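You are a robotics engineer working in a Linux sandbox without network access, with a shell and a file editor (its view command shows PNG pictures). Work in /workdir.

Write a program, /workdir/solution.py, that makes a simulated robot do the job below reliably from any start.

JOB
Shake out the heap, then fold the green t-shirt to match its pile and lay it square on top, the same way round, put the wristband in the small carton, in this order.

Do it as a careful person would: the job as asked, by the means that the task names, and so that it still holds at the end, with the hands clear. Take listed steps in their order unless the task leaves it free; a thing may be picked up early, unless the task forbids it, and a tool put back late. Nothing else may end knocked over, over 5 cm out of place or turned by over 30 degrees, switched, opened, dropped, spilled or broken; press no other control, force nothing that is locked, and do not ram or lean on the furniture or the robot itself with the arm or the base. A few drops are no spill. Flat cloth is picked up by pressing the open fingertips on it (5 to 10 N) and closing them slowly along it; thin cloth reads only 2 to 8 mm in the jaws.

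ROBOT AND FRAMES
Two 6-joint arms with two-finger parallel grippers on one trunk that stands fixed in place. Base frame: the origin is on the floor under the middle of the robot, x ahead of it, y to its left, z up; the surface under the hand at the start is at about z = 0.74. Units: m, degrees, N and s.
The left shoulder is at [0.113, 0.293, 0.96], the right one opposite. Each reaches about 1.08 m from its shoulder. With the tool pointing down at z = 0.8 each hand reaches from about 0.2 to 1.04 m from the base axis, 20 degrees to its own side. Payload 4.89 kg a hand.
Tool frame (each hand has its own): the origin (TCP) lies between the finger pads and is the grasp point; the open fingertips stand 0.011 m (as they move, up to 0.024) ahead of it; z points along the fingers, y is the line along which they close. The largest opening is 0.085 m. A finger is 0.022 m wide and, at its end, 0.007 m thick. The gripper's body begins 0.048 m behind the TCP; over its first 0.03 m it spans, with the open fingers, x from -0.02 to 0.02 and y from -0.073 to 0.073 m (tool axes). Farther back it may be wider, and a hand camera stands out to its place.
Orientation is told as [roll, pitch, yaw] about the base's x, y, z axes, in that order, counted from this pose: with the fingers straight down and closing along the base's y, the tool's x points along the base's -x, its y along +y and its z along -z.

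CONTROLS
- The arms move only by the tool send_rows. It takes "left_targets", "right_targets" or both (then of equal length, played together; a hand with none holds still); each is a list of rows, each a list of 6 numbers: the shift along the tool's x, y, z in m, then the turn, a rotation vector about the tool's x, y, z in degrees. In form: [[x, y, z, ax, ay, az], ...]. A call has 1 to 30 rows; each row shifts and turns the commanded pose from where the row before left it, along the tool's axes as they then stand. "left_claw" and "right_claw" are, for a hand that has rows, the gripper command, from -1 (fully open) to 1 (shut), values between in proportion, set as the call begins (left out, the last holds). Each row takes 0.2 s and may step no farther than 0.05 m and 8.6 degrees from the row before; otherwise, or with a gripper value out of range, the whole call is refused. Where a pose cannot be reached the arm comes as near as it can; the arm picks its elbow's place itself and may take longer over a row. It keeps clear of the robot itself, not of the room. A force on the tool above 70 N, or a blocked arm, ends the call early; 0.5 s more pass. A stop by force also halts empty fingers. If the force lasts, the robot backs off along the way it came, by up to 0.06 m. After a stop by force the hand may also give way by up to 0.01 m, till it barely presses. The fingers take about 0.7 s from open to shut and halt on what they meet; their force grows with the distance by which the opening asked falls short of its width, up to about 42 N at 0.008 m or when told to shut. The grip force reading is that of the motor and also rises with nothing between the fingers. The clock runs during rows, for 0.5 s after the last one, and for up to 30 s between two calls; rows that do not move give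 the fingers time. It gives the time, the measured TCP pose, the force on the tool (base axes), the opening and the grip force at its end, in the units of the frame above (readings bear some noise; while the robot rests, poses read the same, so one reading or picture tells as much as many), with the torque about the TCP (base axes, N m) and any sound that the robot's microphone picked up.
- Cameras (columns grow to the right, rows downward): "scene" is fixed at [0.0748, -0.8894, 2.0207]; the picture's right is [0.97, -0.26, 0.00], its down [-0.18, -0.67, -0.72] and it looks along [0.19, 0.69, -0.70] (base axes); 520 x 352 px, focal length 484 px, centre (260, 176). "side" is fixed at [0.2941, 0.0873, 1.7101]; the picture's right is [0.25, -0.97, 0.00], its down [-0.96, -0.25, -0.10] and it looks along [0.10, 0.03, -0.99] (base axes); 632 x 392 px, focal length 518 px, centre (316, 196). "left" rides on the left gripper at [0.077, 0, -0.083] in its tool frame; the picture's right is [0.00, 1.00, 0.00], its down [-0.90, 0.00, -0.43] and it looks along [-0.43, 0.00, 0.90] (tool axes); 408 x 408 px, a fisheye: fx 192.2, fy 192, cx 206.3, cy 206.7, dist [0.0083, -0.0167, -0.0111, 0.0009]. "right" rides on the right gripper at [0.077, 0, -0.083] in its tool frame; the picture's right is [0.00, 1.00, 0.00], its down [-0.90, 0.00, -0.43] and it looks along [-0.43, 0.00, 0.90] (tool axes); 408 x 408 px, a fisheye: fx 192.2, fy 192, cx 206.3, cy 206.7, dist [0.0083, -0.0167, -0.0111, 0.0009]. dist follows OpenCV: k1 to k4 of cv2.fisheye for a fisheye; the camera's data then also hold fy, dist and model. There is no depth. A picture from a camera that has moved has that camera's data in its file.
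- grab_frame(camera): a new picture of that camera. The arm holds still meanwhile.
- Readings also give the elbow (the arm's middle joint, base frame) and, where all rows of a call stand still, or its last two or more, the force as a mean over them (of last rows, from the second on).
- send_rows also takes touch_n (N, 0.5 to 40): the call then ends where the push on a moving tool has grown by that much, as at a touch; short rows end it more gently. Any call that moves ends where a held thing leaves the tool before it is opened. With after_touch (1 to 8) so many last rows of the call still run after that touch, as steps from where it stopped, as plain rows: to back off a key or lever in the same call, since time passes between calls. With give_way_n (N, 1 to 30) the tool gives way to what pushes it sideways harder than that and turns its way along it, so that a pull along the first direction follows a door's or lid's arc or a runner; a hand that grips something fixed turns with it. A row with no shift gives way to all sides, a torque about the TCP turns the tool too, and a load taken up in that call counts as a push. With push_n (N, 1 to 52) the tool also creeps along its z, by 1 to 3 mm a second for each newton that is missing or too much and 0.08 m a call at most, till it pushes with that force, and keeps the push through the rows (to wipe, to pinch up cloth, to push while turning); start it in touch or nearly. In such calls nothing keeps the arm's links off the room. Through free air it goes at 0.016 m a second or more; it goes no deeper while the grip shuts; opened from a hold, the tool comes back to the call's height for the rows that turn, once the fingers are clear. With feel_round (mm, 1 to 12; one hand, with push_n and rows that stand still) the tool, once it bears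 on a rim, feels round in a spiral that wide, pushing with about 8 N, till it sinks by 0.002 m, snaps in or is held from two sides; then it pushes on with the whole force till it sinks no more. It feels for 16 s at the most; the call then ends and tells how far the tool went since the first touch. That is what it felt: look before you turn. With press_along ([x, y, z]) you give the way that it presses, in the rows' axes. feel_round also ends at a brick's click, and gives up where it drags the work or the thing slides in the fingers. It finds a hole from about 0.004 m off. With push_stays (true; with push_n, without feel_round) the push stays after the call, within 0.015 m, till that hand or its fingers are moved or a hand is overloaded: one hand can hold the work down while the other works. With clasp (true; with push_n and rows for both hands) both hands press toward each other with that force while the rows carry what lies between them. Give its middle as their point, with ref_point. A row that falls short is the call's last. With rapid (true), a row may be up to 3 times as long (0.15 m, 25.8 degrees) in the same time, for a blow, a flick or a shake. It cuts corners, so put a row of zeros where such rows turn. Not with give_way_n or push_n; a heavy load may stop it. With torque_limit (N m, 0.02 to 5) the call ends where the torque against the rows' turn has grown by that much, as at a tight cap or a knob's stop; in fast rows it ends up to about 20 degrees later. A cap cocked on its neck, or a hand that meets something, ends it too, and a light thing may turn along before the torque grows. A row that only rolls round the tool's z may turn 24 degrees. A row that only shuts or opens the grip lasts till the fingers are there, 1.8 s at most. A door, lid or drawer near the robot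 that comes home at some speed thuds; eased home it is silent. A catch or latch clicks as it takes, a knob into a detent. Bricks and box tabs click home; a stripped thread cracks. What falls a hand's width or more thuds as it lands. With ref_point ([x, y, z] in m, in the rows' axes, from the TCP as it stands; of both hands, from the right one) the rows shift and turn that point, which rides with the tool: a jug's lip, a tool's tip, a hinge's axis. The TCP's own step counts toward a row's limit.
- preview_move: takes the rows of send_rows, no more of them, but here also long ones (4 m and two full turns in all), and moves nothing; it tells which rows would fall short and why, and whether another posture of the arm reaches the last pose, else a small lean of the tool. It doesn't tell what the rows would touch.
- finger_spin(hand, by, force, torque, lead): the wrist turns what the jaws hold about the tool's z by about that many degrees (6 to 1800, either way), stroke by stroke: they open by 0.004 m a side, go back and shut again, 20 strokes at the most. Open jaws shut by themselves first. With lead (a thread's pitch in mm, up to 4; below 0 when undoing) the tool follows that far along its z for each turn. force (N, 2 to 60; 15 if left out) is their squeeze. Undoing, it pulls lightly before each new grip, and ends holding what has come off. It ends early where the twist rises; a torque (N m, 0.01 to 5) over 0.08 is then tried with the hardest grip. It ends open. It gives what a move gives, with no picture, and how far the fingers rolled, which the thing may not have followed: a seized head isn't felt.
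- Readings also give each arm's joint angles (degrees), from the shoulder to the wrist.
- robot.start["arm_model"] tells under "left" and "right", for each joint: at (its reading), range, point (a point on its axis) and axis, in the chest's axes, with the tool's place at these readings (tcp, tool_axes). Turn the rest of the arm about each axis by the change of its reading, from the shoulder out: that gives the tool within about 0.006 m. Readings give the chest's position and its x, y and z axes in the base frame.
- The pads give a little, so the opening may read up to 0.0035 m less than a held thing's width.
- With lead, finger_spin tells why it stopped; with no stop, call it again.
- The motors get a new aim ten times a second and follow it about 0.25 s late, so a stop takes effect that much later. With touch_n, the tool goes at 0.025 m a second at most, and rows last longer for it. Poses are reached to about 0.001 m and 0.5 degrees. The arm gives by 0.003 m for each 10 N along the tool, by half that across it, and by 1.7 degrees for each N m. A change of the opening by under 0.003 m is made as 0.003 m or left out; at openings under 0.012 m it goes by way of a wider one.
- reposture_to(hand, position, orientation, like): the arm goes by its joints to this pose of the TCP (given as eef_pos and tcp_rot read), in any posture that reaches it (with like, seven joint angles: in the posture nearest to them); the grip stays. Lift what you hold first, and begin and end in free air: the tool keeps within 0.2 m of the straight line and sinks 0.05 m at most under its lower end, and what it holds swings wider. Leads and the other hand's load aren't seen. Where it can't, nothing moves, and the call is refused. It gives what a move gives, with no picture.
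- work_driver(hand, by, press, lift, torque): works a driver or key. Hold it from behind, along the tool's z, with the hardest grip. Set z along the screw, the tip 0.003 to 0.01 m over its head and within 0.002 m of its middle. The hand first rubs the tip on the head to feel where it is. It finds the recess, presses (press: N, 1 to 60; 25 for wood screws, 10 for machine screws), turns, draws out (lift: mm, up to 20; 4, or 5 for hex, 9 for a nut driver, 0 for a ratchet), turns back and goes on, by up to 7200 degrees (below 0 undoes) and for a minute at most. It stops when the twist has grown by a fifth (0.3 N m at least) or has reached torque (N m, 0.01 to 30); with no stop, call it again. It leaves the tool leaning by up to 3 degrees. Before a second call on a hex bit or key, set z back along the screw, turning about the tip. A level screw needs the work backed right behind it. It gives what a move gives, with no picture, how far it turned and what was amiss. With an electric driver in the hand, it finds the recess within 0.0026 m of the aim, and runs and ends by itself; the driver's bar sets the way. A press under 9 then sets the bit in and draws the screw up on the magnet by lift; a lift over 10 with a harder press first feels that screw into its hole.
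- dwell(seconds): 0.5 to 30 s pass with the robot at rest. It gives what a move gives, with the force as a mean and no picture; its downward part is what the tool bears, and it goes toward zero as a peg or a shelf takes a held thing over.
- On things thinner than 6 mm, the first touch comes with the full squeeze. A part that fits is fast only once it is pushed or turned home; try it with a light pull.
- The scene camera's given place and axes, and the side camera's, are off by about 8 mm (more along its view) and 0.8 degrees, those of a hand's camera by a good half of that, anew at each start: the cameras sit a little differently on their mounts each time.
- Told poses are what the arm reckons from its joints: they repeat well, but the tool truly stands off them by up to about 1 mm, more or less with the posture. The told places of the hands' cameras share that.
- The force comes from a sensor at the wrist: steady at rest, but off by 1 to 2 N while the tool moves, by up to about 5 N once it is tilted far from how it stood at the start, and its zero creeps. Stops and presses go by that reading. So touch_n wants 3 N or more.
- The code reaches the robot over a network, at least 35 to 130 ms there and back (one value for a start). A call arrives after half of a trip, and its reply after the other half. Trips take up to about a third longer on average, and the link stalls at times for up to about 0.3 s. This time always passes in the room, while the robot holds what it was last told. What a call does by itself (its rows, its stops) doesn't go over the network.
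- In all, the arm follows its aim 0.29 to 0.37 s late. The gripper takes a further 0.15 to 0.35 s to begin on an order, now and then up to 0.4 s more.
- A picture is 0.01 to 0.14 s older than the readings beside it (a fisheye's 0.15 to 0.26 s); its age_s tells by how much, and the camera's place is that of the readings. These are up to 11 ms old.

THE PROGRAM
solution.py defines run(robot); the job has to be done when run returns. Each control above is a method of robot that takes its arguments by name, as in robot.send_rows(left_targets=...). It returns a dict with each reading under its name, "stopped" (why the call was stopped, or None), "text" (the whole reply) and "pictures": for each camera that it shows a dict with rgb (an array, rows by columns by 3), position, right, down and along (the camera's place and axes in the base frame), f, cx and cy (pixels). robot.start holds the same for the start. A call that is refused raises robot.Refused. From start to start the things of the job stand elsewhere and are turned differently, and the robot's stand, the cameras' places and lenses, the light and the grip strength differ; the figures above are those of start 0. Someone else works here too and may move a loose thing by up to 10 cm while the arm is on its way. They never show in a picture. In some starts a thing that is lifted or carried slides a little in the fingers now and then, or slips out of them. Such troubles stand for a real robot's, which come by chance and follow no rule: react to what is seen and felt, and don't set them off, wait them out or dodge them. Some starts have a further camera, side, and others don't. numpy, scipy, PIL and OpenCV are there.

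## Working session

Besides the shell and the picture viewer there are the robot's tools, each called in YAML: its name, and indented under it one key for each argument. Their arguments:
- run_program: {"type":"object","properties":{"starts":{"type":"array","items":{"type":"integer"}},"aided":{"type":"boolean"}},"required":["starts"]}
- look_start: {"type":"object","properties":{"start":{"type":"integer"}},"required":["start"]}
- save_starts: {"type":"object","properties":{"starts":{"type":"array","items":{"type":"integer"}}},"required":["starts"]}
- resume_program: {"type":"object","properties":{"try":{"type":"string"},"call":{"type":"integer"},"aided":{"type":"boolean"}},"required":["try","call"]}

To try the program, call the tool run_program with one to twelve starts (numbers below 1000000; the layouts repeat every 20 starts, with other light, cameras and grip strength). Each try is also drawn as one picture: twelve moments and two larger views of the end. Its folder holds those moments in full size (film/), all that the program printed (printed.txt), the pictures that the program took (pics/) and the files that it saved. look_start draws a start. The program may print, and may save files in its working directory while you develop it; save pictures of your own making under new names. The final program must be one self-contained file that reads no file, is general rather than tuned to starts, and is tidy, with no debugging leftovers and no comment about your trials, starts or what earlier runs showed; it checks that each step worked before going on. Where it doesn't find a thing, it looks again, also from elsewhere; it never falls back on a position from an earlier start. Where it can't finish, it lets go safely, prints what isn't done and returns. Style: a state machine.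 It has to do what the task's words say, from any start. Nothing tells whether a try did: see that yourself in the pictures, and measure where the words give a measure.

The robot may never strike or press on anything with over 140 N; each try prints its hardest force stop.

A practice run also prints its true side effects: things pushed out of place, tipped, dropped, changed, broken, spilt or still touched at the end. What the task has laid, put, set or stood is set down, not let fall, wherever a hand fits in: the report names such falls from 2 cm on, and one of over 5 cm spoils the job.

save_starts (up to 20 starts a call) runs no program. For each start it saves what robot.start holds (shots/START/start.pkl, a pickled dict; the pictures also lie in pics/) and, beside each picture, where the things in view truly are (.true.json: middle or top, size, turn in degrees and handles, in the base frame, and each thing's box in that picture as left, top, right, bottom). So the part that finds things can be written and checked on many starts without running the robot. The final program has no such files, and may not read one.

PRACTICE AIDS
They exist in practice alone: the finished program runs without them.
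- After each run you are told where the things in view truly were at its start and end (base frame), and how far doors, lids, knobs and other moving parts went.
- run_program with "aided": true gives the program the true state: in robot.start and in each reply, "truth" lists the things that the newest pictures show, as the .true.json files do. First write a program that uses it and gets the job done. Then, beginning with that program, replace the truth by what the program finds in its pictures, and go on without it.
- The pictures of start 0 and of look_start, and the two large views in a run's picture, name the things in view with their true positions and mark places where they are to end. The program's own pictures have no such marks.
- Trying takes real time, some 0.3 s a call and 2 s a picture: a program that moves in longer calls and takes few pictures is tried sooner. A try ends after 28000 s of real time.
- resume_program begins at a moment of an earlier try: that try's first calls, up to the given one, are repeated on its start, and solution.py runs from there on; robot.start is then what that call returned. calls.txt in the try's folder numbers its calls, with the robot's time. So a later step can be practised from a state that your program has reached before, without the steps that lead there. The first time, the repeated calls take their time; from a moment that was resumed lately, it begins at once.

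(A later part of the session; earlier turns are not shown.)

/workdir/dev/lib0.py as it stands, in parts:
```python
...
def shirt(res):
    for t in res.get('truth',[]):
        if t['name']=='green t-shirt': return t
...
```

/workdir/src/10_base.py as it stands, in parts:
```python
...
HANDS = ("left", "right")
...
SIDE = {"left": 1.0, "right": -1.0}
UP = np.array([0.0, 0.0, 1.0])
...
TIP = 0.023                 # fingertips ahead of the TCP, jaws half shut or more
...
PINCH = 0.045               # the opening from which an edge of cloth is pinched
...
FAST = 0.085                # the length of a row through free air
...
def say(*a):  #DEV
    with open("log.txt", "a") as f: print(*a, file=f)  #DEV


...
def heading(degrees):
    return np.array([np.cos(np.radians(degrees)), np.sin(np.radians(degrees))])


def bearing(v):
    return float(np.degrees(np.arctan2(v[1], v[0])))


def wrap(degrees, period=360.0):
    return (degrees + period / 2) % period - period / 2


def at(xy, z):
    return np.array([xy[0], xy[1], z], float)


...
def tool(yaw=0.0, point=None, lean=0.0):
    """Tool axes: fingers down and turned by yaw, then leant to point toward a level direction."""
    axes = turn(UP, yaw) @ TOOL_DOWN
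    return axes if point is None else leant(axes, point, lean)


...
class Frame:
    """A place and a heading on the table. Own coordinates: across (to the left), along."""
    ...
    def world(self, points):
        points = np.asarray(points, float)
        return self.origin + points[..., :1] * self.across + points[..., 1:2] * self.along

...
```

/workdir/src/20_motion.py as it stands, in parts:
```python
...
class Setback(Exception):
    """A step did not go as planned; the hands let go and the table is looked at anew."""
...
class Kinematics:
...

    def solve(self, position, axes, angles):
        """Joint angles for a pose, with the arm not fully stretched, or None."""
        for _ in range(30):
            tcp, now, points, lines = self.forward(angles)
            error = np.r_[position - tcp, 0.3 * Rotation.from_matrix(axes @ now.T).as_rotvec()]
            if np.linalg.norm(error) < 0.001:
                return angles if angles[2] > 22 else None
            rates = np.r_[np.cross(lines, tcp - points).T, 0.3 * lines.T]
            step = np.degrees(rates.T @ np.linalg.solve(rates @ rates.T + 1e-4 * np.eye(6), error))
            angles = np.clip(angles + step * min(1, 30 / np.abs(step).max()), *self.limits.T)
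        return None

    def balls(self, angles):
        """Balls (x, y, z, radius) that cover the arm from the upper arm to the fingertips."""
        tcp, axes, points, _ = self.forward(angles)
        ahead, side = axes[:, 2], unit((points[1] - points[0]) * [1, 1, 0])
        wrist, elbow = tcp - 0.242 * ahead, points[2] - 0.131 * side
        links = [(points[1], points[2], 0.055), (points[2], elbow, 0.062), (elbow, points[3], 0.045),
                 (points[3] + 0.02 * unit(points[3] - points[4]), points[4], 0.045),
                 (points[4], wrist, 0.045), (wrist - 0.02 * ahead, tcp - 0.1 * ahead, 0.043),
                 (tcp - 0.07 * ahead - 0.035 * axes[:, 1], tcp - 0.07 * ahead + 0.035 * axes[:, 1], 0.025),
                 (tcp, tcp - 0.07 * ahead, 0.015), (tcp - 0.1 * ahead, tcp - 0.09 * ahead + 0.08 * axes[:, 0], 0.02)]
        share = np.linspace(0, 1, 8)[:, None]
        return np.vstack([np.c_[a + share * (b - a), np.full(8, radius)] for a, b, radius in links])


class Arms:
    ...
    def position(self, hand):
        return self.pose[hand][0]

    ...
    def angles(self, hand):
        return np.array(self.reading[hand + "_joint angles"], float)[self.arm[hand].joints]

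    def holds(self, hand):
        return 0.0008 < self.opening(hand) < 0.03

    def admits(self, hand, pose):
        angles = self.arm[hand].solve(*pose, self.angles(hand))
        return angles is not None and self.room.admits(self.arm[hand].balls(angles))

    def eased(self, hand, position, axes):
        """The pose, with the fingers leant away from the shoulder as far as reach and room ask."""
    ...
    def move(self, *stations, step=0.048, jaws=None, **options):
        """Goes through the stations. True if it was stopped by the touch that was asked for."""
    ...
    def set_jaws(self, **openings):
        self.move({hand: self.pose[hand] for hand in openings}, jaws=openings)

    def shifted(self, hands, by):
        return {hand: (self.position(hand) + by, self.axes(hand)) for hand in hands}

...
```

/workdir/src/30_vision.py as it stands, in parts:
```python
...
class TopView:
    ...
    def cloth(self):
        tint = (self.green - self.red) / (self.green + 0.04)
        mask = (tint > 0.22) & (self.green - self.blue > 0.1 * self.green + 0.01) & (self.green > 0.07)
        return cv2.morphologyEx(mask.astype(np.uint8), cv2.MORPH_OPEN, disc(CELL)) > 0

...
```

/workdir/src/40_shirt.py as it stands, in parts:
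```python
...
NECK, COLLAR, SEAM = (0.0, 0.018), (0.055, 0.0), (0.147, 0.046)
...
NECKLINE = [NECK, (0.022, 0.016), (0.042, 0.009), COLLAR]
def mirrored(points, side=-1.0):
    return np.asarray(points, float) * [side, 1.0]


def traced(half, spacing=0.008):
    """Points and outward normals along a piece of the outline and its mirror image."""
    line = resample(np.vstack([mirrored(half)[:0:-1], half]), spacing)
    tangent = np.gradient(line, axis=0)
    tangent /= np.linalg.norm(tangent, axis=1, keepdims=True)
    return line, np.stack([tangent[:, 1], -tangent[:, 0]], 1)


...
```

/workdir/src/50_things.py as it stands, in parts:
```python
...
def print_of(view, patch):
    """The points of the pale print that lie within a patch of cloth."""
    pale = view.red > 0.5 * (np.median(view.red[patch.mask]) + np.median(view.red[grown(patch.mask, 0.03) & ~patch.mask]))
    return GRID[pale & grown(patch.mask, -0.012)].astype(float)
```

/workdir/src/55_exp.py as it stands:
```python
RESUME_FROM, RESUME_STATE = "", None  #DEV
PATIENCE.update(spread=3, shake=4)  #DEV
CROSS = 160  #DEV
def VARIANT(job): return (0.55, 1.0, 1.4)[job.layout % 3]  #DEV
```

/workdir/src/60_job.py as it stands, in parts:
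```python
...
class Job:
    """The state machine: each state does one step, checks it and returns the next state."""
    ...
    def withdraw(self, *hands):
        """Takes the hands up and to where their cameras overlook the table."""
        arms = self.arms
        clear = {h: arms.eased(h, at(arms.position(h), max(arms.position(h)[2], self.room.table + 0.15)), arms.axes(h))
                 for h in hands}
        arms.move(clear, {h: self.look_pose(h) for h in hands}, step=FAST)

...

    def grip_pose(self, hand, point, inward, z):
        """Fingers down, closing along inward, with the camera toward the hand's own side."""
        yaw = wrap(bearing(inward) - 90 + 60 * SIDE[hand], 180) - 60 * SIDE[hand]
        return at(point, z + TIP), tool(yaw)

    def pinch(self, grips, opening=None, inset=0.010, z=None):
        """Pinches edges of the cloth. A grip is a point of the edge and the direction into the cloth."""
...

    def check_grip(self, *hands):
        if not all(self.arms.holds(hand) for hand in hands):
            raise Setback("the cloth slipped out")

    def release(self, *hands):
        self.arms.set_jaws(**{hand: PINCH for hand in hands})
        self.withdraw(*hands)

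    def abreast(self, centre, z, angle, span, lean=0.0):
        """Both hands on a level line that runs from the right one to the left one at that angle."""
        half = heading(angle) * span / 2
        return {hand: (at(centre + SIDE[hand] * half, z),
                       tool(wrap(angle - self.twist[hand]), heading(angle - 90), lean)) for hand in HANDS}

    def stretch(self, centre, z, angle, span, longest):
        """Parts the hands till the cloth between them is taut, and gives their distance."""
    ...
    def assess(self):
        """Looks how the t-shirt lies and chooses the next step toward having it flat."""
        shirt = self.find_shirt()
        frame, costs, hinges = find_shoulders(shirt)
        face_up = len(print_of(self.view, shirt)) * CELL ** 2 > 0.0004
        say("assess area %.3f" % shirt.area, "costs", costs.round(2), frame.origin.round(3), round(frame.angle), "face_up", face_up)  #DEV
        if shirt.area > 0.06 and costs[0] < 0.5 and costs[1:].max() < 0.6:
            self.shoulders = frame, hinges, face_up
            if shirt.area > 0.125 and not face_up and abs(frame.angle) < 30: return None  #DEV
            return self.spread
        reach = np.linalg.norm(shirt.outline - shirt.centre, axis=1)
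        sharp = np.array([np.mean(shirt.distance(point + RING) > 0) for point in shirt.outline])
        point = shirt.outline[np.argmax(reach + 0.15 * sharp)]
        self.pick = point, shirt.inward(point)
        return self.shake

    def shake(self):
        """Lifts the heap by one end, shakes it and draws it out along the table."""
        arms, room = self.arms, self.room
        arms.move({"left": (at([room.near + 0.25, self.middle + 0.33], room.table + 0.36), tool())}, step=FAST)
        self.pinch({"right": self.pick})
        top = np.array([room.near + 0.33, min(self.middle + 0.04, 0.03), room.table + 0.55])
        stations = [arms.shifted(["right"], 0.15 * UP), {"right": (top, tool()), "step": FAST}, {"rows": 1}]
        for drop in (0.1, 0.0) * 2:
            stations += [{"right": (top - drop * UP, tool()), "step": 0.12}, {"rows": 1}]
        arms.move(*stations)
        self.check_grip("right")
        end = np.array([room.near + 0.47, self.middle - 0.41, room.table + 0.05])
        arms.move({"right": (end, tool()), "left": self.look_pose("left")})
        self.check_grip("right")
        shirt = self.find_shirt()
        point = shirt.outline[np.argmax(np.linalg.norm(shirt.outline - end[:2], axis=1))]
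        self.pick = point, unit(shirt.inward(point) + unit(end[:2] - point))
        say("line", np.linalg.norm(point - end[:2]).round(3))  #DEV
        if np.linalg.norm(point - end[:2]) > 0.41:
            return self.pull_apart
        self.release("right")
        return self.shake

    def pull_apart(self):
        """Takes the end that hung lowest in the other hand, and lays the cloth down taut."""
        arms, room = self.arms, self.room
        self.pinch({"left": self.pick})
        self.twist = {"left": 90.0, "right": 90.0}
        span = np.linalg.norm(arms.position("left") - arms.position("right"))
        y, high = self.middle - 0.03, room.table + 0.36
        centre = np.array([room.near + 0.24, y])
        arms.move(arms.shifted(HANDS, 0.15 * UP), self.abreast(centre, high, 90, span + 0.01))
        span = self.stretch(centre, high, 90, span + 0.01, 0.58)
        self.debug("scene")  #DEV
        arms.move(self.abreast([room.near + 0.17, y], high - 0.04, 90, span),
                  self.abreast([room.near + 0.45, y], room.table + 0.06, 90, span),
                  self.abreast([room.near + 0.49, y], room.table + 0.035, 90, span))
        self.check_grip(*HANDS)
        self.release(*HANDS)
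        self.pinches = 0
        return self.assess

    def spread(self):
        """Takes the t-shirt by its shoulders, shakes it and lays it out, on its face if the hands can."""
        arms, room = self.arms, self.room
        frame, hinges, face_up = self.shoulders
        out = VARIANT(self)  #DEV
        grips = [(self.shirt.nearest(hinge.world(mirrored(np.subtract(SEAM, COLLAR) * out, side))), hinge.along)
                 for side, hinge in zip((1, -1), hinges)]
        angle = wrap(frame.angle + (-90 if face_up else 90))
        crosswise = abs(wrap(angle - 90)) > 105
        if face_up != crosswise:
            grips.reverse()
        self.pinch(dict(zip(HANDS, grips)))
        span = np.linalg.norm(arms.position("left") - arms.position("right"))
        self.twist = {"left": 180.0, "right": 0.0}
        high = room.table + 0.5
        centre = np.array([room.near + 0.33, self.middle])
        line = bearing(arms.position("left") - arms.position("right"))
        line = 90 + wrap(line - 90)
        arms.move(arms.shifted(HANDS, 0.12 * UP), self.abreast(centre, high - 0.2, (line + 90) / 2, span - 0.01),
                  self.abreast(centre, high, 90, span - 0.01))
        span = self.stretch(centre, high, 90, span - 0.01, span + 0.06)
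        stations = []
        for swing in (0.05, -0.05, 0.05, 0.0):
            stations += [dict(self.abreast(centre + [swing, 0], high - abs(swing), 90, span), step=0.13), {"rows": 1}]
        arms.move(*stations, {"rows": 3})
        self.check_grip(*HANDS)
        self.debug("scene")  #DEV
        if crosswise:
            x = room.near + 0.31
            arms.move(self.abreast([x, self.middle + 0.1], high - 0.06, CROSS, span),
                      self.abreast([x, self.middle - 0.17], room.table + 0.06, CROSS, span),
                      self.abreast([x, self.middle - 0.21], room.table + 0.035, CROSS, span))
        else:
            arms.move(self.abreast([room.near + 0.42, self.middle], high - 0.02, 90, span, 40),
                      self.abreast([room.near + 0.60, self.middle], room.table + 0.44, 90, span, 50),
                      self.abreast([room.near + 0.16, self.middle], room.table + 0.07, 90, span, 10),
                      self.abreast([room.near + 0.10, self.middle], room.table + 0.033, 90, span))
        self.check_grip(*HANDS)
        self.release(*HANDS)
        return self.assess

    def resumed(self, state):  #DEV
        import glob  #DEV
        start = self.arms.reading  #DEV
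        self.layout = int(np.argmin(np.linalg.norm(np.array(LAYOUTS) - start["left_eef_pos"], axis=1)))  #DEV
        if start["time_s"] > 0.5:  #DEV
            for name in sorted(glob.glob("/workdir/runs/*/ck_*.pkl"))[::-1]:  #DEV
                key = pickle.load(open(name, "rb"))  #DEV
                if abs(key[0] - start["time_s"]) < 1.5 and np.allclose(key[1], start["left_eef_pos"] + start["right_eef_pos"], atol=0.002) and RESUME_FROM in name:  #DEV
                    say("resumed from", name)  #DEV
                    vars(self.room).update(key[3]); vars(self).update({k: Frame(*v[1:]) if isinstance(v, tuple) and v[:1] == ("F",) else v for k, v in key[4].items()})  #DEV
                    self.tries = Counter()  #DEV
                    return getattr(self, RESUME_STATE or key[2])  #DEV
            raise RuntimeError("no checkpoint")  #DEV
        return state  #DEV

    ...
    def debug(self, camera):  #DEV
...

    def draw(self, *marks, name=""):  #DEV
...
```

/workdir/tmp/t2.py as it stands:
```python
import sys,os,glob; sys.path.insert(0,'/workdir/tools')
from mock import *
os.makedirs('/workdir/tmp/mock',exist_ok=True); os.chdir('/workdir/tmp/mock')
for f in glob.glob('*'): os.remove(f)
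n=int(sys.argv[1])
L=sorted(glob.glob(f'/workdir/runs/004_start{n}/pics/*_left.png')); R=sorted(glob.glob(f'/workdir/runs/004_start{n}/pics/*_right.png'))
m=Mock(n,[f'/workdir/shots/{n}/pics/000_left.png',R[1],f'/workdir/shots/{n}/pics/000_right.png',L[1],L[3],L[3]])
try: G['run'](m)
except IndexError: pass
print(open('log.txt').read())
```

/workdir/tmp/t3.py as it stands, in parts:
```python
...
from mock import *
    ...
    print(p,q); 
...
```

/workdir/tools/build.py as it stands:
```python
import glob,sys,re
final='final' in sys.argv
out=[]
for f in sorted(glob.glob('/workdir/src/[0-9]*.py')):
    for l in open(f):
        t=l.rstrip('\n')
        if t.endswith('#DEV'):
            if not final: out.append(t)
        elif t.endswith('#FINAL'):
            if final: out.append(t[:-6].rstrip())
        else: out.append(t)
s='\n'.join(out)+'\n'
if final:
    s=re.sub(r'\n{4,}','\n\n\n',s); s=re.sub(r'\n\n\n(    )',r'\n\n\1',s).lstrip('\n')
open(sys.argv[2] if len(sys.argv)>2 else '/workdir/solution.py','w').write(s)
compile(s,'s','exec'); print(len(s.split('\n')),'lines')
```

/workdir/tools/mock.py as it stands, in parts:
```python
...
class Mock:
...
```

```bash
cd /workdir && python - <<'E'
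p='src/20_motion.py'; s=open(p).read()
s=s.replace("points[2] - 0.131 * side","points[2] + 0.131 * side")
s=s.replace("links = [(points[1], points[2], 0.055), (points[2], elbow, 0.062), (elbow, points[3], 0.045),","links = [(points[1], elbow, 0.055), (elbow, points[2], 0.062), (points[2], points[3], 0.045),")
open(p,'w').write(s)
E
python tools/build.py; python tmp/t3.py | tail -1; echo; python tmp/t2.py 12 | cut -c1-190
```

```text
856 lines
0 0.552; 1 0.549; 2 0.505; 3 0.504; 4 0.527; 5 0.553; 6 0.546; 7 0.545; 8 0.535; 9 0.551; 10 0.534; 11 0.563; 12 0.544; 13 0.593; 14 0.548; 15 0.554; 16 0.539; 17 0.552; 18 0.525; 19 0.541; 
== survey t 0.0 calls 0
    #1 t1.6 r0 l [0.51, 0.05, 1.15] [0, 0, 0] w85.0 F[0, 0, 0] r [0.51, -0.41, 1.15] [0, 0, 0] w85.0 F[0, 0, 0]  
pile [ 0.42  -0.438] 0.0 [0.204 0.224] []
    #4 t3.0 r0 r [0.42, -0.438, 0.838] [0, 0, 0] w0.0 F[0, 0, 0]  
    #5 t7.8 r0 r [0.42, -0.438, 0.804] [0, 0, 0] w0.0 F[0, 0, 0] touch 
height 0.7792
    #6 t8.6 r0 r [0.42, -0.438, 0.864] [0, 0, 0] w0.0 F[0, 0, 0]  
    #7 t10.2 r0 r [0.722, -0.184, 0.793] [0, 0, 0] w0.0 F[0, 0, 0]  
    #8 t15.0 r0 r [0.722, -0.184, 0.764] [0, 0, 0] w0.0 F[0, 0, 0] touch 
height 0.7399
    #9 t17.0 r0 l [0.572, 0.016, 1.15] [0, 0, 0] w85.0 F[0, 0, 0] r [0.572, -0.444, 1.15] [0, 0, 0] w0.0 F[0, 0, 0]  
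room {'table': np.float64(0.7399285714285715), 'near': 0.24199999868869781, 'far': 1.0419999986886979, 'left': 0.5419999957084656} middle -0.03372778984908714 left 0.2685444436668465
== assess t 17.0 calls 9
assess area 0.029 costs [0.26 0.7  0.79] [0.519 0.045] 236 face_up False
== shake t 17.0 calls 10
    #11 t18.4 r0 l [0.492, 0.296, 1.1] [0, 0, 0] w85.0 F[0, 0, 0]  
    #12 t21.4 r0 r [0.461, 0.067, 0.763] [0, 0, -11] w45.0 F[0, 0, 0]  
    #13 t22.2 r0 r [0.461, 0.067, 0.763] [0, 0, -11] w4.0 F[0, 0, 0]  
    #14 t26.4 r0 r [0.572, 0.006, 1.29] [0, 0, 0] w4.0 F[0, 0, 0]  
    #15 t30.0 r0 l [0.572, 0.016, 1.15] [0, 0, 0] w85.0 F[0, 0, 0] r [0.712, -0.444, 0.79] [0, 0, 0] w4.0 F[0, 0, 0]  
line 0.474
== pull_apart t 30.0 calls 16
    #17 t33.4 r0 l [0.494, -0.035, 0.763] [0, 0, -143] w45.0 F[0, 0, 0]  
    #18 t34.2 r0 l [0.494, -0.035, 0.763] [0, 0, -143] w4.0 F[0, 0, 0]  
    #19 t39.2 r0 l [0.482, 0.173, 1.1] [0, 0, 0] w4.0 F[0, 0, 0] r [0.482, -0.301, 1.1] [0, 0, 0] w4.0 F[0, 0, 0]  
    #20 t40.0 r0 l [0.482, 0.181, 1.1] [0, 0, 0] w4.0 F[0, 0, 0] r [0.482, -0.308, 1.1] [0, 0, 0] w4.0 F[0, 0, 0]  
    #21 t40.8 r0 l [0.482, 0.188, 1.1] [0, 0, 0] w4.0 F[0, 0, 0] r [0.482, -0.316, 1.1] [0, 0, 0] w4.0 F[0, 0, 0]  
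    #22 t41.6 r0 l [0.482, 0.196, 1.1] [0, 0, 0] w4.0 F[0, 0, 0] r [0.482, -0.323, 1.1] [0, 0, 0] w4.0 F[0, 0, 0]  
    #23 t42.4 r0 l [0.482, 0.203, 1.1] [0, 0, 0] w4.0 F[0, 0, 0] r [0.482, -0.331, 1.1] [0, 0, 0] w4.0 F[0, 0, 0]  
    #24 t43.2 r0 l [0.482, 0.211, 1.1] [0, 0, 0] w4.0 F[0, 0, 0] r [0.482, -0.338, 1.1] [0, 0, 0] w4.0 F[0, 0, 0]  
    #25 t44.0 r0 l [0.482, 0.218, 1.1] [0, 0, 0] w4.0 F[0, 0, 0] r [0.482, -0.346, 1.1] [0, 0, 0] w4.0 F[0, 0, 0]  
    #26 t44.8 r0 l [0.482, 0.226, 1.1] [0, 0, 0] w4.0 F[0, 0, 0] r [0.482, -0.353, 1.1] [0, 0, 0] w4.0 F[0, 0, 0]  
    #27 t45.6 r0 l [0.482, 0.233, 1.1] [0, 0, 0] w4.0 F[0, 0, 0] r [0.482, -0.361, 1.1] [0, 0, 0] w4.0 F[0, 0, 0]  
    #29 t48.4 r0 l [0.732, 0.233, 0.775] [0, 0, 0] w4.0 F[0, 0, 0] r [0.732, -0.361, 0.775] [0, 0, 0] w4.0 F[0, 0, 0]  
    #30 t49.2 r0 l [0.732, 0.233, 0.775] [0, 0, 0] w45.0 F[0, 0, 0] r [0.732, -0.361, 0.775] [0, 0, 0] w45.0 F[0, 0, 0]  
    #31 t51.2 r0 l [0.572, 0.016, 1.15] [0, 0, 0] w45.0 F[0, 0, 0] r [0.572, -0.444, 1.15] [0, 0, 0] w45.0 F[0, 0, 0]  
== assess t 51.19999999999997 calls 31
assess area 0.100 costs [0.23 0.17 0.14] [ 0.663 -0.175] 140 face_up True
== spread t 51.19999999999997 calls 32
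    #33 t54.6 r1 l [0.703, -0.071, 0.763] [0, 0, -130] w45.0 F[0, 0, 0] r [0.569, -0.237, 0.763] [0, 0, 50] w45.0 F[0, 0, 0]  
    #34 t55.4 r1 l [0.703, -0.071, 0.763] [0, 0, -130] w4.0 F[0, 0, 0] r [0.569, -0.237, 0.763] [0, 0, 50] w4.0 F[0, 0, 0]  
    #35 t58.6 r1 l [0.572, 0.068, 1.24] [0, 0, -90] w4.0 F[0, 0, 0] r [0.572, -0.135, 1.24] [0, 0, 90] w4.0 F[0, 0, 0]  
    #36 t59.4 r1 l [0.572, 0.075, 1.24] [0, 0, -90] w4.0 F[0, 0, 0] r [0.572, -0.143, 1.24] [0, 0, 90] w4.0 F[0, 0, 0]  
    #37 t60.2 r1 l [0.572, 0.083, 1.24] [0, 0, -90] w4.0 F[0, 0, 0] r [0.572, -0.15, 1.24] [0, 0, 90] w4.0 F[0, 0, 0]  
    #38 t61.0 r1 l [0.572, 0.09, 1.24] [0, 0, -90] w4.0 F[0, 0, 0] r [0.572, -0.158, 1.24] [0, 0, 90] w4.0 F[0, 0, 0]  
    #39 t61.8 r1 l [0.572, 0.098, 1.24] [0, 0, -90] w4.0 F[0, 0, 0] r [0.572, -0.165, 1.24] [0, 0, 90] w4.0 F[0, 0, 0]  
    #40 t62.6 r1 l [0.572, 0.105, 1.24] [0, 0, -90] w4.0 F[0, 0, 0] r [0.572, -0.173, 1.24] [0, 0, 90] w4.0 F[0, 0, 0]  
    #41 t65.4 r1 l [0.572, 0.105, 1.24] [0, 0, -90] w4.0 F[0, 0, 0] r [0.572, -0.173, 1.24] [0, 0, 90] w4.0 F[0, 0, 0]  
    #43 t70.6 r1 l [0.342, 0.105, 0.773] [0, 0, -90] w4.0 F[0, 0, 0] r [0.342, -0.173, 0.773] [0, 0, 90] w4.0 F[0, 0, 0]  
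    #44 t71.4 r1 l [0.342, 0.105, 0.773] [0, 0, -90] w45.0 F[0, 0, 0] r [0.342, -0.173, 0.773] [0, 0, 90] w45.0 F[0, 0, 0]  
    #45 t73.6 r1 l [0.572, 0.016, 1.15] [0, 0, 0] w45.0 F[0, 0, 0] r [0.572, -0.444, 1.15] [0, 0, 0] w45.0 F[0, 0, 0]  
== assess t 73.59999999999995 calls 45
assess area 0.100 costs [0.23 0.17 0.14] [ 0.663 -0.175] 140 face_up True
== spread t 73.59999999999995 calls 46
    #47 t77.0 r1 l [0.703, -0.071, 0.763] [0, 0, -130] w45.0 F[0, 0, 0] r [0.569, -0.237, 0.763] [0, 0, 50] w45.0 F[0, 0, 0]  
    #48 t77.8 r1 l [0.703, -0.071, 0.763] [0, 0, -130] w4.0 F[0, 0, 0] r [0.569, -0.237, 0.763] [0, 0, 50] w4.0 F[0, 0, 0]  
    #49 t81.0 r1 l [0.572, 0.068, 1.24] [0, 0, -90] w4.0 F[0, 0, 0] r [0.572, -0.135, 1.24] [0, 0, 90] w4.0 F[0, 0, 0]  
    #50 t81.8 r1 l [0.572, 0.075, 1.24] [0, 0, -90] w4.0 F[0, 0, 0] r [0.572, -0.143, 1.24] [0, 0, 90] w4.0 F[0, 0, 0]  
    #51 t82.6 r1 l [0.572, 0.083, 1.24] [0, 0, -90] w4.0 F[0, 0, 0] r [0.572, -0.15, 1.24] [0, 0, 90] w4.0 F[0, 0, 0]  
    #52 t83.4 r1 l [0.572, 0.09, 1.24] [0, 0, -90] w4.0 F[0, 0, 0] r [0.572, -0.158, 1.24] [0, 0, 90] w4.0 F[0, 0, 0]  
    #53 t84.2 r1 l [0.572, 0.098, 1.24] [0, 0, -90] w4.0 F[0, 0, 0] r [0.572, -0.165, 1.24] [0, 0, 90] w4.0 F[0, 0, 0]  
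    #54 t85.0 r1 l [0.572, 0.105, 1.24] [0, 0, -90] w4.0 F[0, 0, 0] r [0.572, -0.173, 1.24] [0, 0, 90] w4.0 F[0, 0, 0]  
    #55 t87.8 r1 l [0.572, 0.105, 1.24] [0, 0, -90] w4.0 F[0, 0, 0] r [0.572, -0.173, 1.24] [0, 0, 90] w4.0 F[0, 0, 0]  
    #57 t93.0 r1 l [0.342, 0.105, 0.773] [0, 0, -90] w4.0 F[0, 0, 0] r [0.342, -0.173, 0.773] [0, 0, 90] w4.0 F[0, 0, 0]  
    #58 t93.8 r1 l [0.342, 0.105, 0.773] [0, 0, -90] w45.0 F[0, 0, 0] r [0.342, -0.173, 0.773] [0, 0, 90] w45.0 F[0, 0, 0]  
    #59 t96.0 r1 l [0.572, 0.016, 1.15] [0, 0, 0] w45.0 F[0, 0, 0] r [0.572, -0.444, 1.15] [0, 0, 0] w45.0 F[0, 0, 0]  
== assess t 95.99999999999994 calls 59
```

```bash
cd /workdir && cat > tmp/t4.py <<'E'
import sys,os,glob; sys.path.insert(0,'/workdir/tools')
from mock import *
globals().update(G)
m=Mock(12,[]); A=m.A; A.room.near,A.room.far,A.room.left=0.23,1.03,0.545
def clr(pl,pr):
    B=[]
    for h,(p,R) in (('left',pl),('right',pr)):
        q=A.angles(h)
        p0,R0=A.pose[h]
        q=A.arm[h].solve(p,tool(),q)
        if q is None: return np.nan
        rv=Rotation.from_matrix(R@tool().T).as_rotvec()
        for t in (0.5,1):
            q=A.arm[h].solve(p,Rotation.from_rotvec(rv*t).as_matrix()@tool(),q)
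            if q is None: return np.nan
        B.append(A.arm[h].balls(q))
    a,b=B
    return (np.linalg.norm(a[:, None, :3] - b[None, :, :3], axis=2) - a[:, None, 3] - b[None, :, 3]).min()
for span in (0.2,0.3):
  for x in (0.48,0.58):
    print('span',span,'x',x)
    for y in (-0.2,-0.1,0,0.1):
        out=[]
        for ang in (-30,-15,0,15,165,180,195,210):
            c=np.array([x,y]); half=heading(ang)*span/2
            yl=wrap(ang+60,180)-60; yr=wrap(ang-60,180)+60
            out.append('%6.3f'%clr((at(c+half,0.765),tool(yl)),(at(c-half,0.765),tool(yr))))
        print('  y',y,*out)
E
python tmp/t4.py
```

```text
span 0.2 x 0.48
  y -0.2  0.015  0.030  0.050  0.057  0.023  0.012  0.010 -0.004
  y -0.1  0.012  0.023  0.040  0.057  0.036  0.020  0.011  0.000
  y 0  0.010  0.016  0.030  0.050  0.050  0.030  0.016  0.000
  y 0.1  0.009  0.011  0.021  0.036  0.057  0.041  0.023  0.000
span 0.2 x 0.58
  y -0.2  0.012  0.024  0.043  0.057  0.022  0.012  0.009 -0.002
  y -0.1  0.010  0.018  0.034  0.055  0.033  0.018  0.010  0.000
  y 0  0.010  0.013  0.026  0.044  0.044  0.026  0.013  0.000
  y 0.1  0.008  0.010  0.018  0.033  0.056  0.035  0.019  0.000
span 0.3 x 0.48
  y -0.2  0.108  0.124  0.139  0.157  0.119  0.111  0.075  0.013
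  y -0.1  0.097  0.119  0.132  0.150  0.128  0.117  0.103  0.038
  y 0  0.068  0.114  0.124  0.139  0.139  0.124  0.114  0.068
  y 0.1  0.038  0.102  0.117  0.128  0.150  0.132  0.119  0.097
span 0.3 x 0.58
  y -0.2    nan    nan    nan  0.154  0.118  0.111  0.065  0.027
  y -0.1  0.065  0.116  0.127  0.145  0.126  0.115  0.087  0.038
  y 0  0.051  0.107  0.121  0.135  0.135  0.121  0.108  0.051
  y 0.1  0.037  0.087  0.115  0.126  0.145  0.127  0.116  0.065
```

```bash
cd /workdir && python - <<'E'
p='src/60_job.py'; s=open(p).read()
a=s.index('    def grip_pose'); b=s.index('    def check_grip')
s=s[:a]+'''    def pinch(self, grips, yaws=None, opening=PINCH, inset=0.010, z=None):
        """Pinches edges of the cloth. A grip is a point of the edge and the direction into the cloth."""
        arms, z = self.arms, self.room.table if z is None else z
        todo = list(grips)
        for attempt in range(2):
            poses = {}
            for hand in todo:
                point, inward = grips[hand]
                yaw = yaws[hand] if yaws else -40 * SIDE[hand]
                poses[hand] = (at(point + (inset + 0.01 * attempt) * inward, z + TIP - 0.001 * attempt),
                               tool(yaw + wrap(bearing(inward) - 90 - yaw, 180)))

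            def above(height):
                return {h: (position + height * UP, axes) for h, (position, axes) in poses.items()}

            arms.move(dict(above(0.04 if attempt else 0.11), step=FAST), above(0.02), dict(above(0.0), step=0.01),
                      jaws={h: opening for h in todo})
            arms.set_jaws(**{h: 0.0 for h in todo})
            todo = [h for h in todo if not arms.holds(h)]
            if not todo:
                return
            arms.move(arms.shifted(todo, 0.04 * UP))
        raise Setback("the cloth was missed")

'''+s[b:]
a=s.index('    def spread'); b=s.index('    def resumed')
s=s[:a]+'''    def spread(self):
        """Takes the t-shirt by its shoulders, shakes it and lays it out on its face, the collar near.

        Where the hands would have to cross for that, it is laid crosswise, to be taken anew."""
        arms, room = self.arms, self.room
        frame, hinges, face_up = self.shoulders
        out = VARIANT(self)  #DEV
        grips = [(self.shirt.nearest(hinge.world(mirrored(np.subtract(SEAM, COLLAR) * out, side))), hinge.along)
                 for side, hinge in zip((1, -1), hinges)][::-1 if face_up else 1]
        line, angle = 90 + wrap(bearing(grips[0][0] - grips[1][0]) - 90), 90
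        if abs(line - 90) > 108:
            grips.reverse()
            line = 90 + wrap(line + 90)
            angle = 180 if line > 90 else 0
        self.twist = {"left": 180 if min(line, angle) > 30 else 0, "right": 0 if max(line, angle) < 150 else 180}
        self.pinch(dict(zip(HANDS, grips)), {hand: line - self.twist[hand] for hand in HANDS})
        span = np.linalg.norm(arms.position("left") - arms.position("right")) - 0.01
        lifted = arms.shifted(HANDS, 0.12 * UP)
        if angle != 90:
            x = room.near + 0.29
            arms.move(lifted, self.abreast([x, self.middle + 0.12], room.table + 0.36, angle, span),
                      self.abreast([x, self.middle - 0.13], room.table + 0.06, angle, span + 0.01),
                      self.abreast([x, self.middle - 0.18], room.table + 0.035, angle, span + 0.01))
        else:
            centre, high = np.array([room.near + 0.33, self.middle]), room.table + 0.5
            arms.move(lifted, self.abreast(centre, high - 0.2, (line + 90) / 2, span), self.abreast(centre, high, 90, span))
            span = self.stretch(centre, high, 90, span, span + 0.08)
            stations = []
            for swing in (0.05, -0.05, 0.05, 0.0):
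                stations += [dict(self.abreast(centre + [swing, 0], high - abs(swing), 90, span), step=0.13), {"rows": 1}]
            arms.move(*stations, {"rows": 3})
            self.check_grip(*HANDS)
            self.debug("scene")  #DEV
            arms.move(self.abreast([room.near + 0.42, self.middle], high - 0.02, 90, span, 40),
                      self.abreast([room.near + 0.60, self.middle], room.table + 0.44, 90, span, 50),
                      self.abreast([room.near + 0.16, self.middle], room.table + 0.07, 90, span, 10),
                      self.abreast([room.near + 0.10, self.middle], room.table + 0.033, 90, span))
        self.check_grip(*HANDS)
        self.release(*HANDS)
        return self.assess

'''+s[b:]
s=s.replace('''        self.pinch({"left": self.pick})
        self.twist = {"left": 90.0, "right": 90.0}''','''        self.pinch({"left": self.pick}, {"left": 0.0})
        self.twist = {"left": 90.0, "right": 90.0}''')
s=s.replace('        self.pinch({"right": self.pick})','        self.pinch({"right": self.pick}, {"right": 0.0})')
s=s.replace("        self.pinches = 0\n","")
s=s.replace('''        say("assess area %.3f"''','''        self.draw(frame.world(traced(NECKLINE + [SEAM])[0]), print_of(self.view, shirt)[::20].reshape(-1, 2), name="a")  #DEV
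        say("assess area %.3f"''')
s=s.replace("if shirt.area > 0.125 and not face_up and abs(frame.angle) < 30: return None","if self.tries['spread'] and shirt.area > 0.125 and not face_up and abs(frame.angle) < 30: return None")
open(p,'w').write(s)
E
sed -i '/^CROSS/d' src/55_exp.py; python tools/build.py; cat > tmp/t5.py <<'E'
import sys,os,glob; sys.path.insert(0,'/workdir/tools')
from mock import *
globals().update(G)
os.chdir('/workdir/tmp/mock')
class Sh:
    def nearest(s,p): return p
for lay,near,mid in ((12,0.24,-0.034),(5,0.18,-0.04),(13,0.285,0.07),(2,0.285,-0.03)):
  for var in (0,2):
    out=[]
    for ang in range(-180,180,30):
        m=Mock(lay,[]); J=Job(m); J.layout=var; J.middle=mid; J.room.near=near; J.room.far=near+0.8; J.room.left=0.545+(0.1 if lay==13 else 0)
        J.withdraw(*HANDS); f=Frame(np.array([near+0.3,mid])-0.13*heading(ang),ang)
        J.shirt=Sh(); J.shoulders=f,[Frame(f.world(mirrored(COLLAR,s)),ang) for s in (1,-1)],False
        try: J.spread(); out.append('ok')
        except Setback as e: out.append(f'{ang}:{e}')
    print(lay,var,out)
E
python tmp/t5.py
```

```text
853 lines
12 0 ['-180:the arms would meet', 'ok', 'ok', 'ok', 'ok', 'ok', 'ok', 'ok', 'ok', 'ok', 'ok', 'ok']
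12 2 ["-180:the left hand can't reach [ 0.71 -0.21  0.78]", "-150:the right hand can't reach [0.71 0.09 1.1 ]", "-120:the right hand can't reach [0.71 0.09 1.1 ]", 'ok', 'ok', 'ok', 'ok', 'ok', 'ok', 'ok', "120:the left hand can't reach [ 0.71 -0.21  0.78]", "150:the left hand can't reach [ 0.71 -0.21  0.78]"]
5 0 ['-180:the arms would meet', 'ok', 'ok', 'ok', 'ok', 'ok', 'ok', 'ok', 'ok', 'ok', 'ok', 'ok']
5 2 ['ok', 'ok', 'ok', 'ok', 'ok', 'ok', 'ok', 'ok', 'ok', 'ok', 'ok', 'ok']
13 0 ['-180:the arms would meet', "-150:the right hand can't reach [0.69 0.15 1.05]", "-120:the right hand can't reach [0.69 0.16 1.03]", 'ok', 'ok', 'ok', 'ok', 'ok', 'ok', 'ok', 'ok', 'ok']
13 2 ['ok', "-150:the right hand can't reach [0.74 0.1  1.02]", "-120:the right hand can't reach [0.76 0.11 0.99]", 'ok', 'ok', 'ok', 'ok', 'ok', 'ok', 'ok', 'ok', 'ok']
2 0 ['-180:the arms would meet', 'ok', 'ok', 'ok', 'ok', 'ok', 'ok', 'ok', 'ok', 'ok', 'ok', 'ok']
2 2 ["-180:the left hand can't reach [ 0.76 -0.16  0.8 ]", "-150:the right hand can't reach [0.75 0.06 1.07]", "-120:the right hand can't reach [0.76 0.06 1.06]", 'ok', 'ok', 'ok', 'ok', 'ok', 'ok', 'ok', "120:the left hand can't reach [ 0.76 -0.16  0.8 ]", "150:the left hand can't reach [ 0.76 -0.16  0.8 ]"]
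```

```bash
cd /workdir && python - <<'E'
p='src/60_job.py'; s=open(p).read()
s=s.replace('''        return {hand: (at(centre + SIDE[hand] * half, z),
                       tool(wrap(angle - self.twist[hand]), heading(angle - 90), lean)) for hand in HANDS}''','''        return {hand: self.arms.eased(hand, at(centre + SIDE[hand] * half, z),
                                      tool(angle - self.twist[hand], heading(angle - 90), lean)) for hand in HANDS}''')
s=s.replace("x = room.near + 0.29","x = room.near + 0.25")
s=s.replace('''                poses[hand] = (at(point + (inset + 0.01 * attempt) * inward, z + TIP - 0.001 * attempt),
                               tool(yaw + wrap(bearing(inward) - 90 - yaw, 180)))''','''                poses[hand] = arms.eased(hand, at(point + (inset + 0.01 * attempt) * inward, z + TIP - 0.001 * attempt),
                                         tool(yaw + wrap(bearing(inward) - 90 - yaw, 180)))''')
open(p,'w').write(s)
p='src/20_motion.py'; s=open(p).read()
s=s.replace("return angles if angles[2] > 22 else None","return angles if angles[2] > least_bend else None")
s=s.replace("def solve(self, position, axes, angles):","def solve(self, position, axes, angles, least_bend=12.0):")
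s=s.replace('''        angles = self.arm[hand].solve(*pose, self.angles(hand))
        return''','''        angles = self.arm[hand].solve(*pose, self.arm[hand].home * [0, 1, 1, 1, 1, 0], least_bend=25.0)
        return''')
open(p,'w').write(s)
E
python tools/build.py; python tmp/t5.py
```

```text
853 lines
12 0 ['-180:the arms would meet', 'ok', 'ok', 'ok', 'ok', 'ok', 'ok', 'ok', 'ok', 'ok', 'ok', 'ok']
12 2 ['ok', 'ok', 'ok', 'ok', 'ok', 'ok', 'ok', 'ok', 'ok', 'ok', 'ok', 'ok']
5 0 ['-180:the arms would meet', 'ok', 'ok', 'ok', 'ok', 'ok', 'ok', 'ok', 'ok', 'ok', 'ok', 'ok']
5 2 ['ok', 'ok', 'ok', 'ok', 'ok', 'ok', 'ok', 'ok', 'ok', 'ok', 'ok', 'ok']
13 0 ['-180:the arms would meet', 'ok', 'ok', 'ok', 'ok', 'ok', 'ok', 'ok', 'ok', 'ok', 'ok', 'ok']
13 2 ['ok', 'ok', 'ok', 'ok', 'ok', 'ok', 'ok', 'ok', 'ok', 'ok', 'ok', 'ok']
2 0 ['-180:the arms would meet', 'ok', 'ok', 'ok', 'ok', 'ok', 'ok', 'ok', 'ok', 'ok', 'ok', 'ok']
2 2 ['ok', 'ok', 'ok', 'ok', 'ok', 'ok', 'ok', 'ok', 'ok', 'ok', 'ok', 'ok']
```

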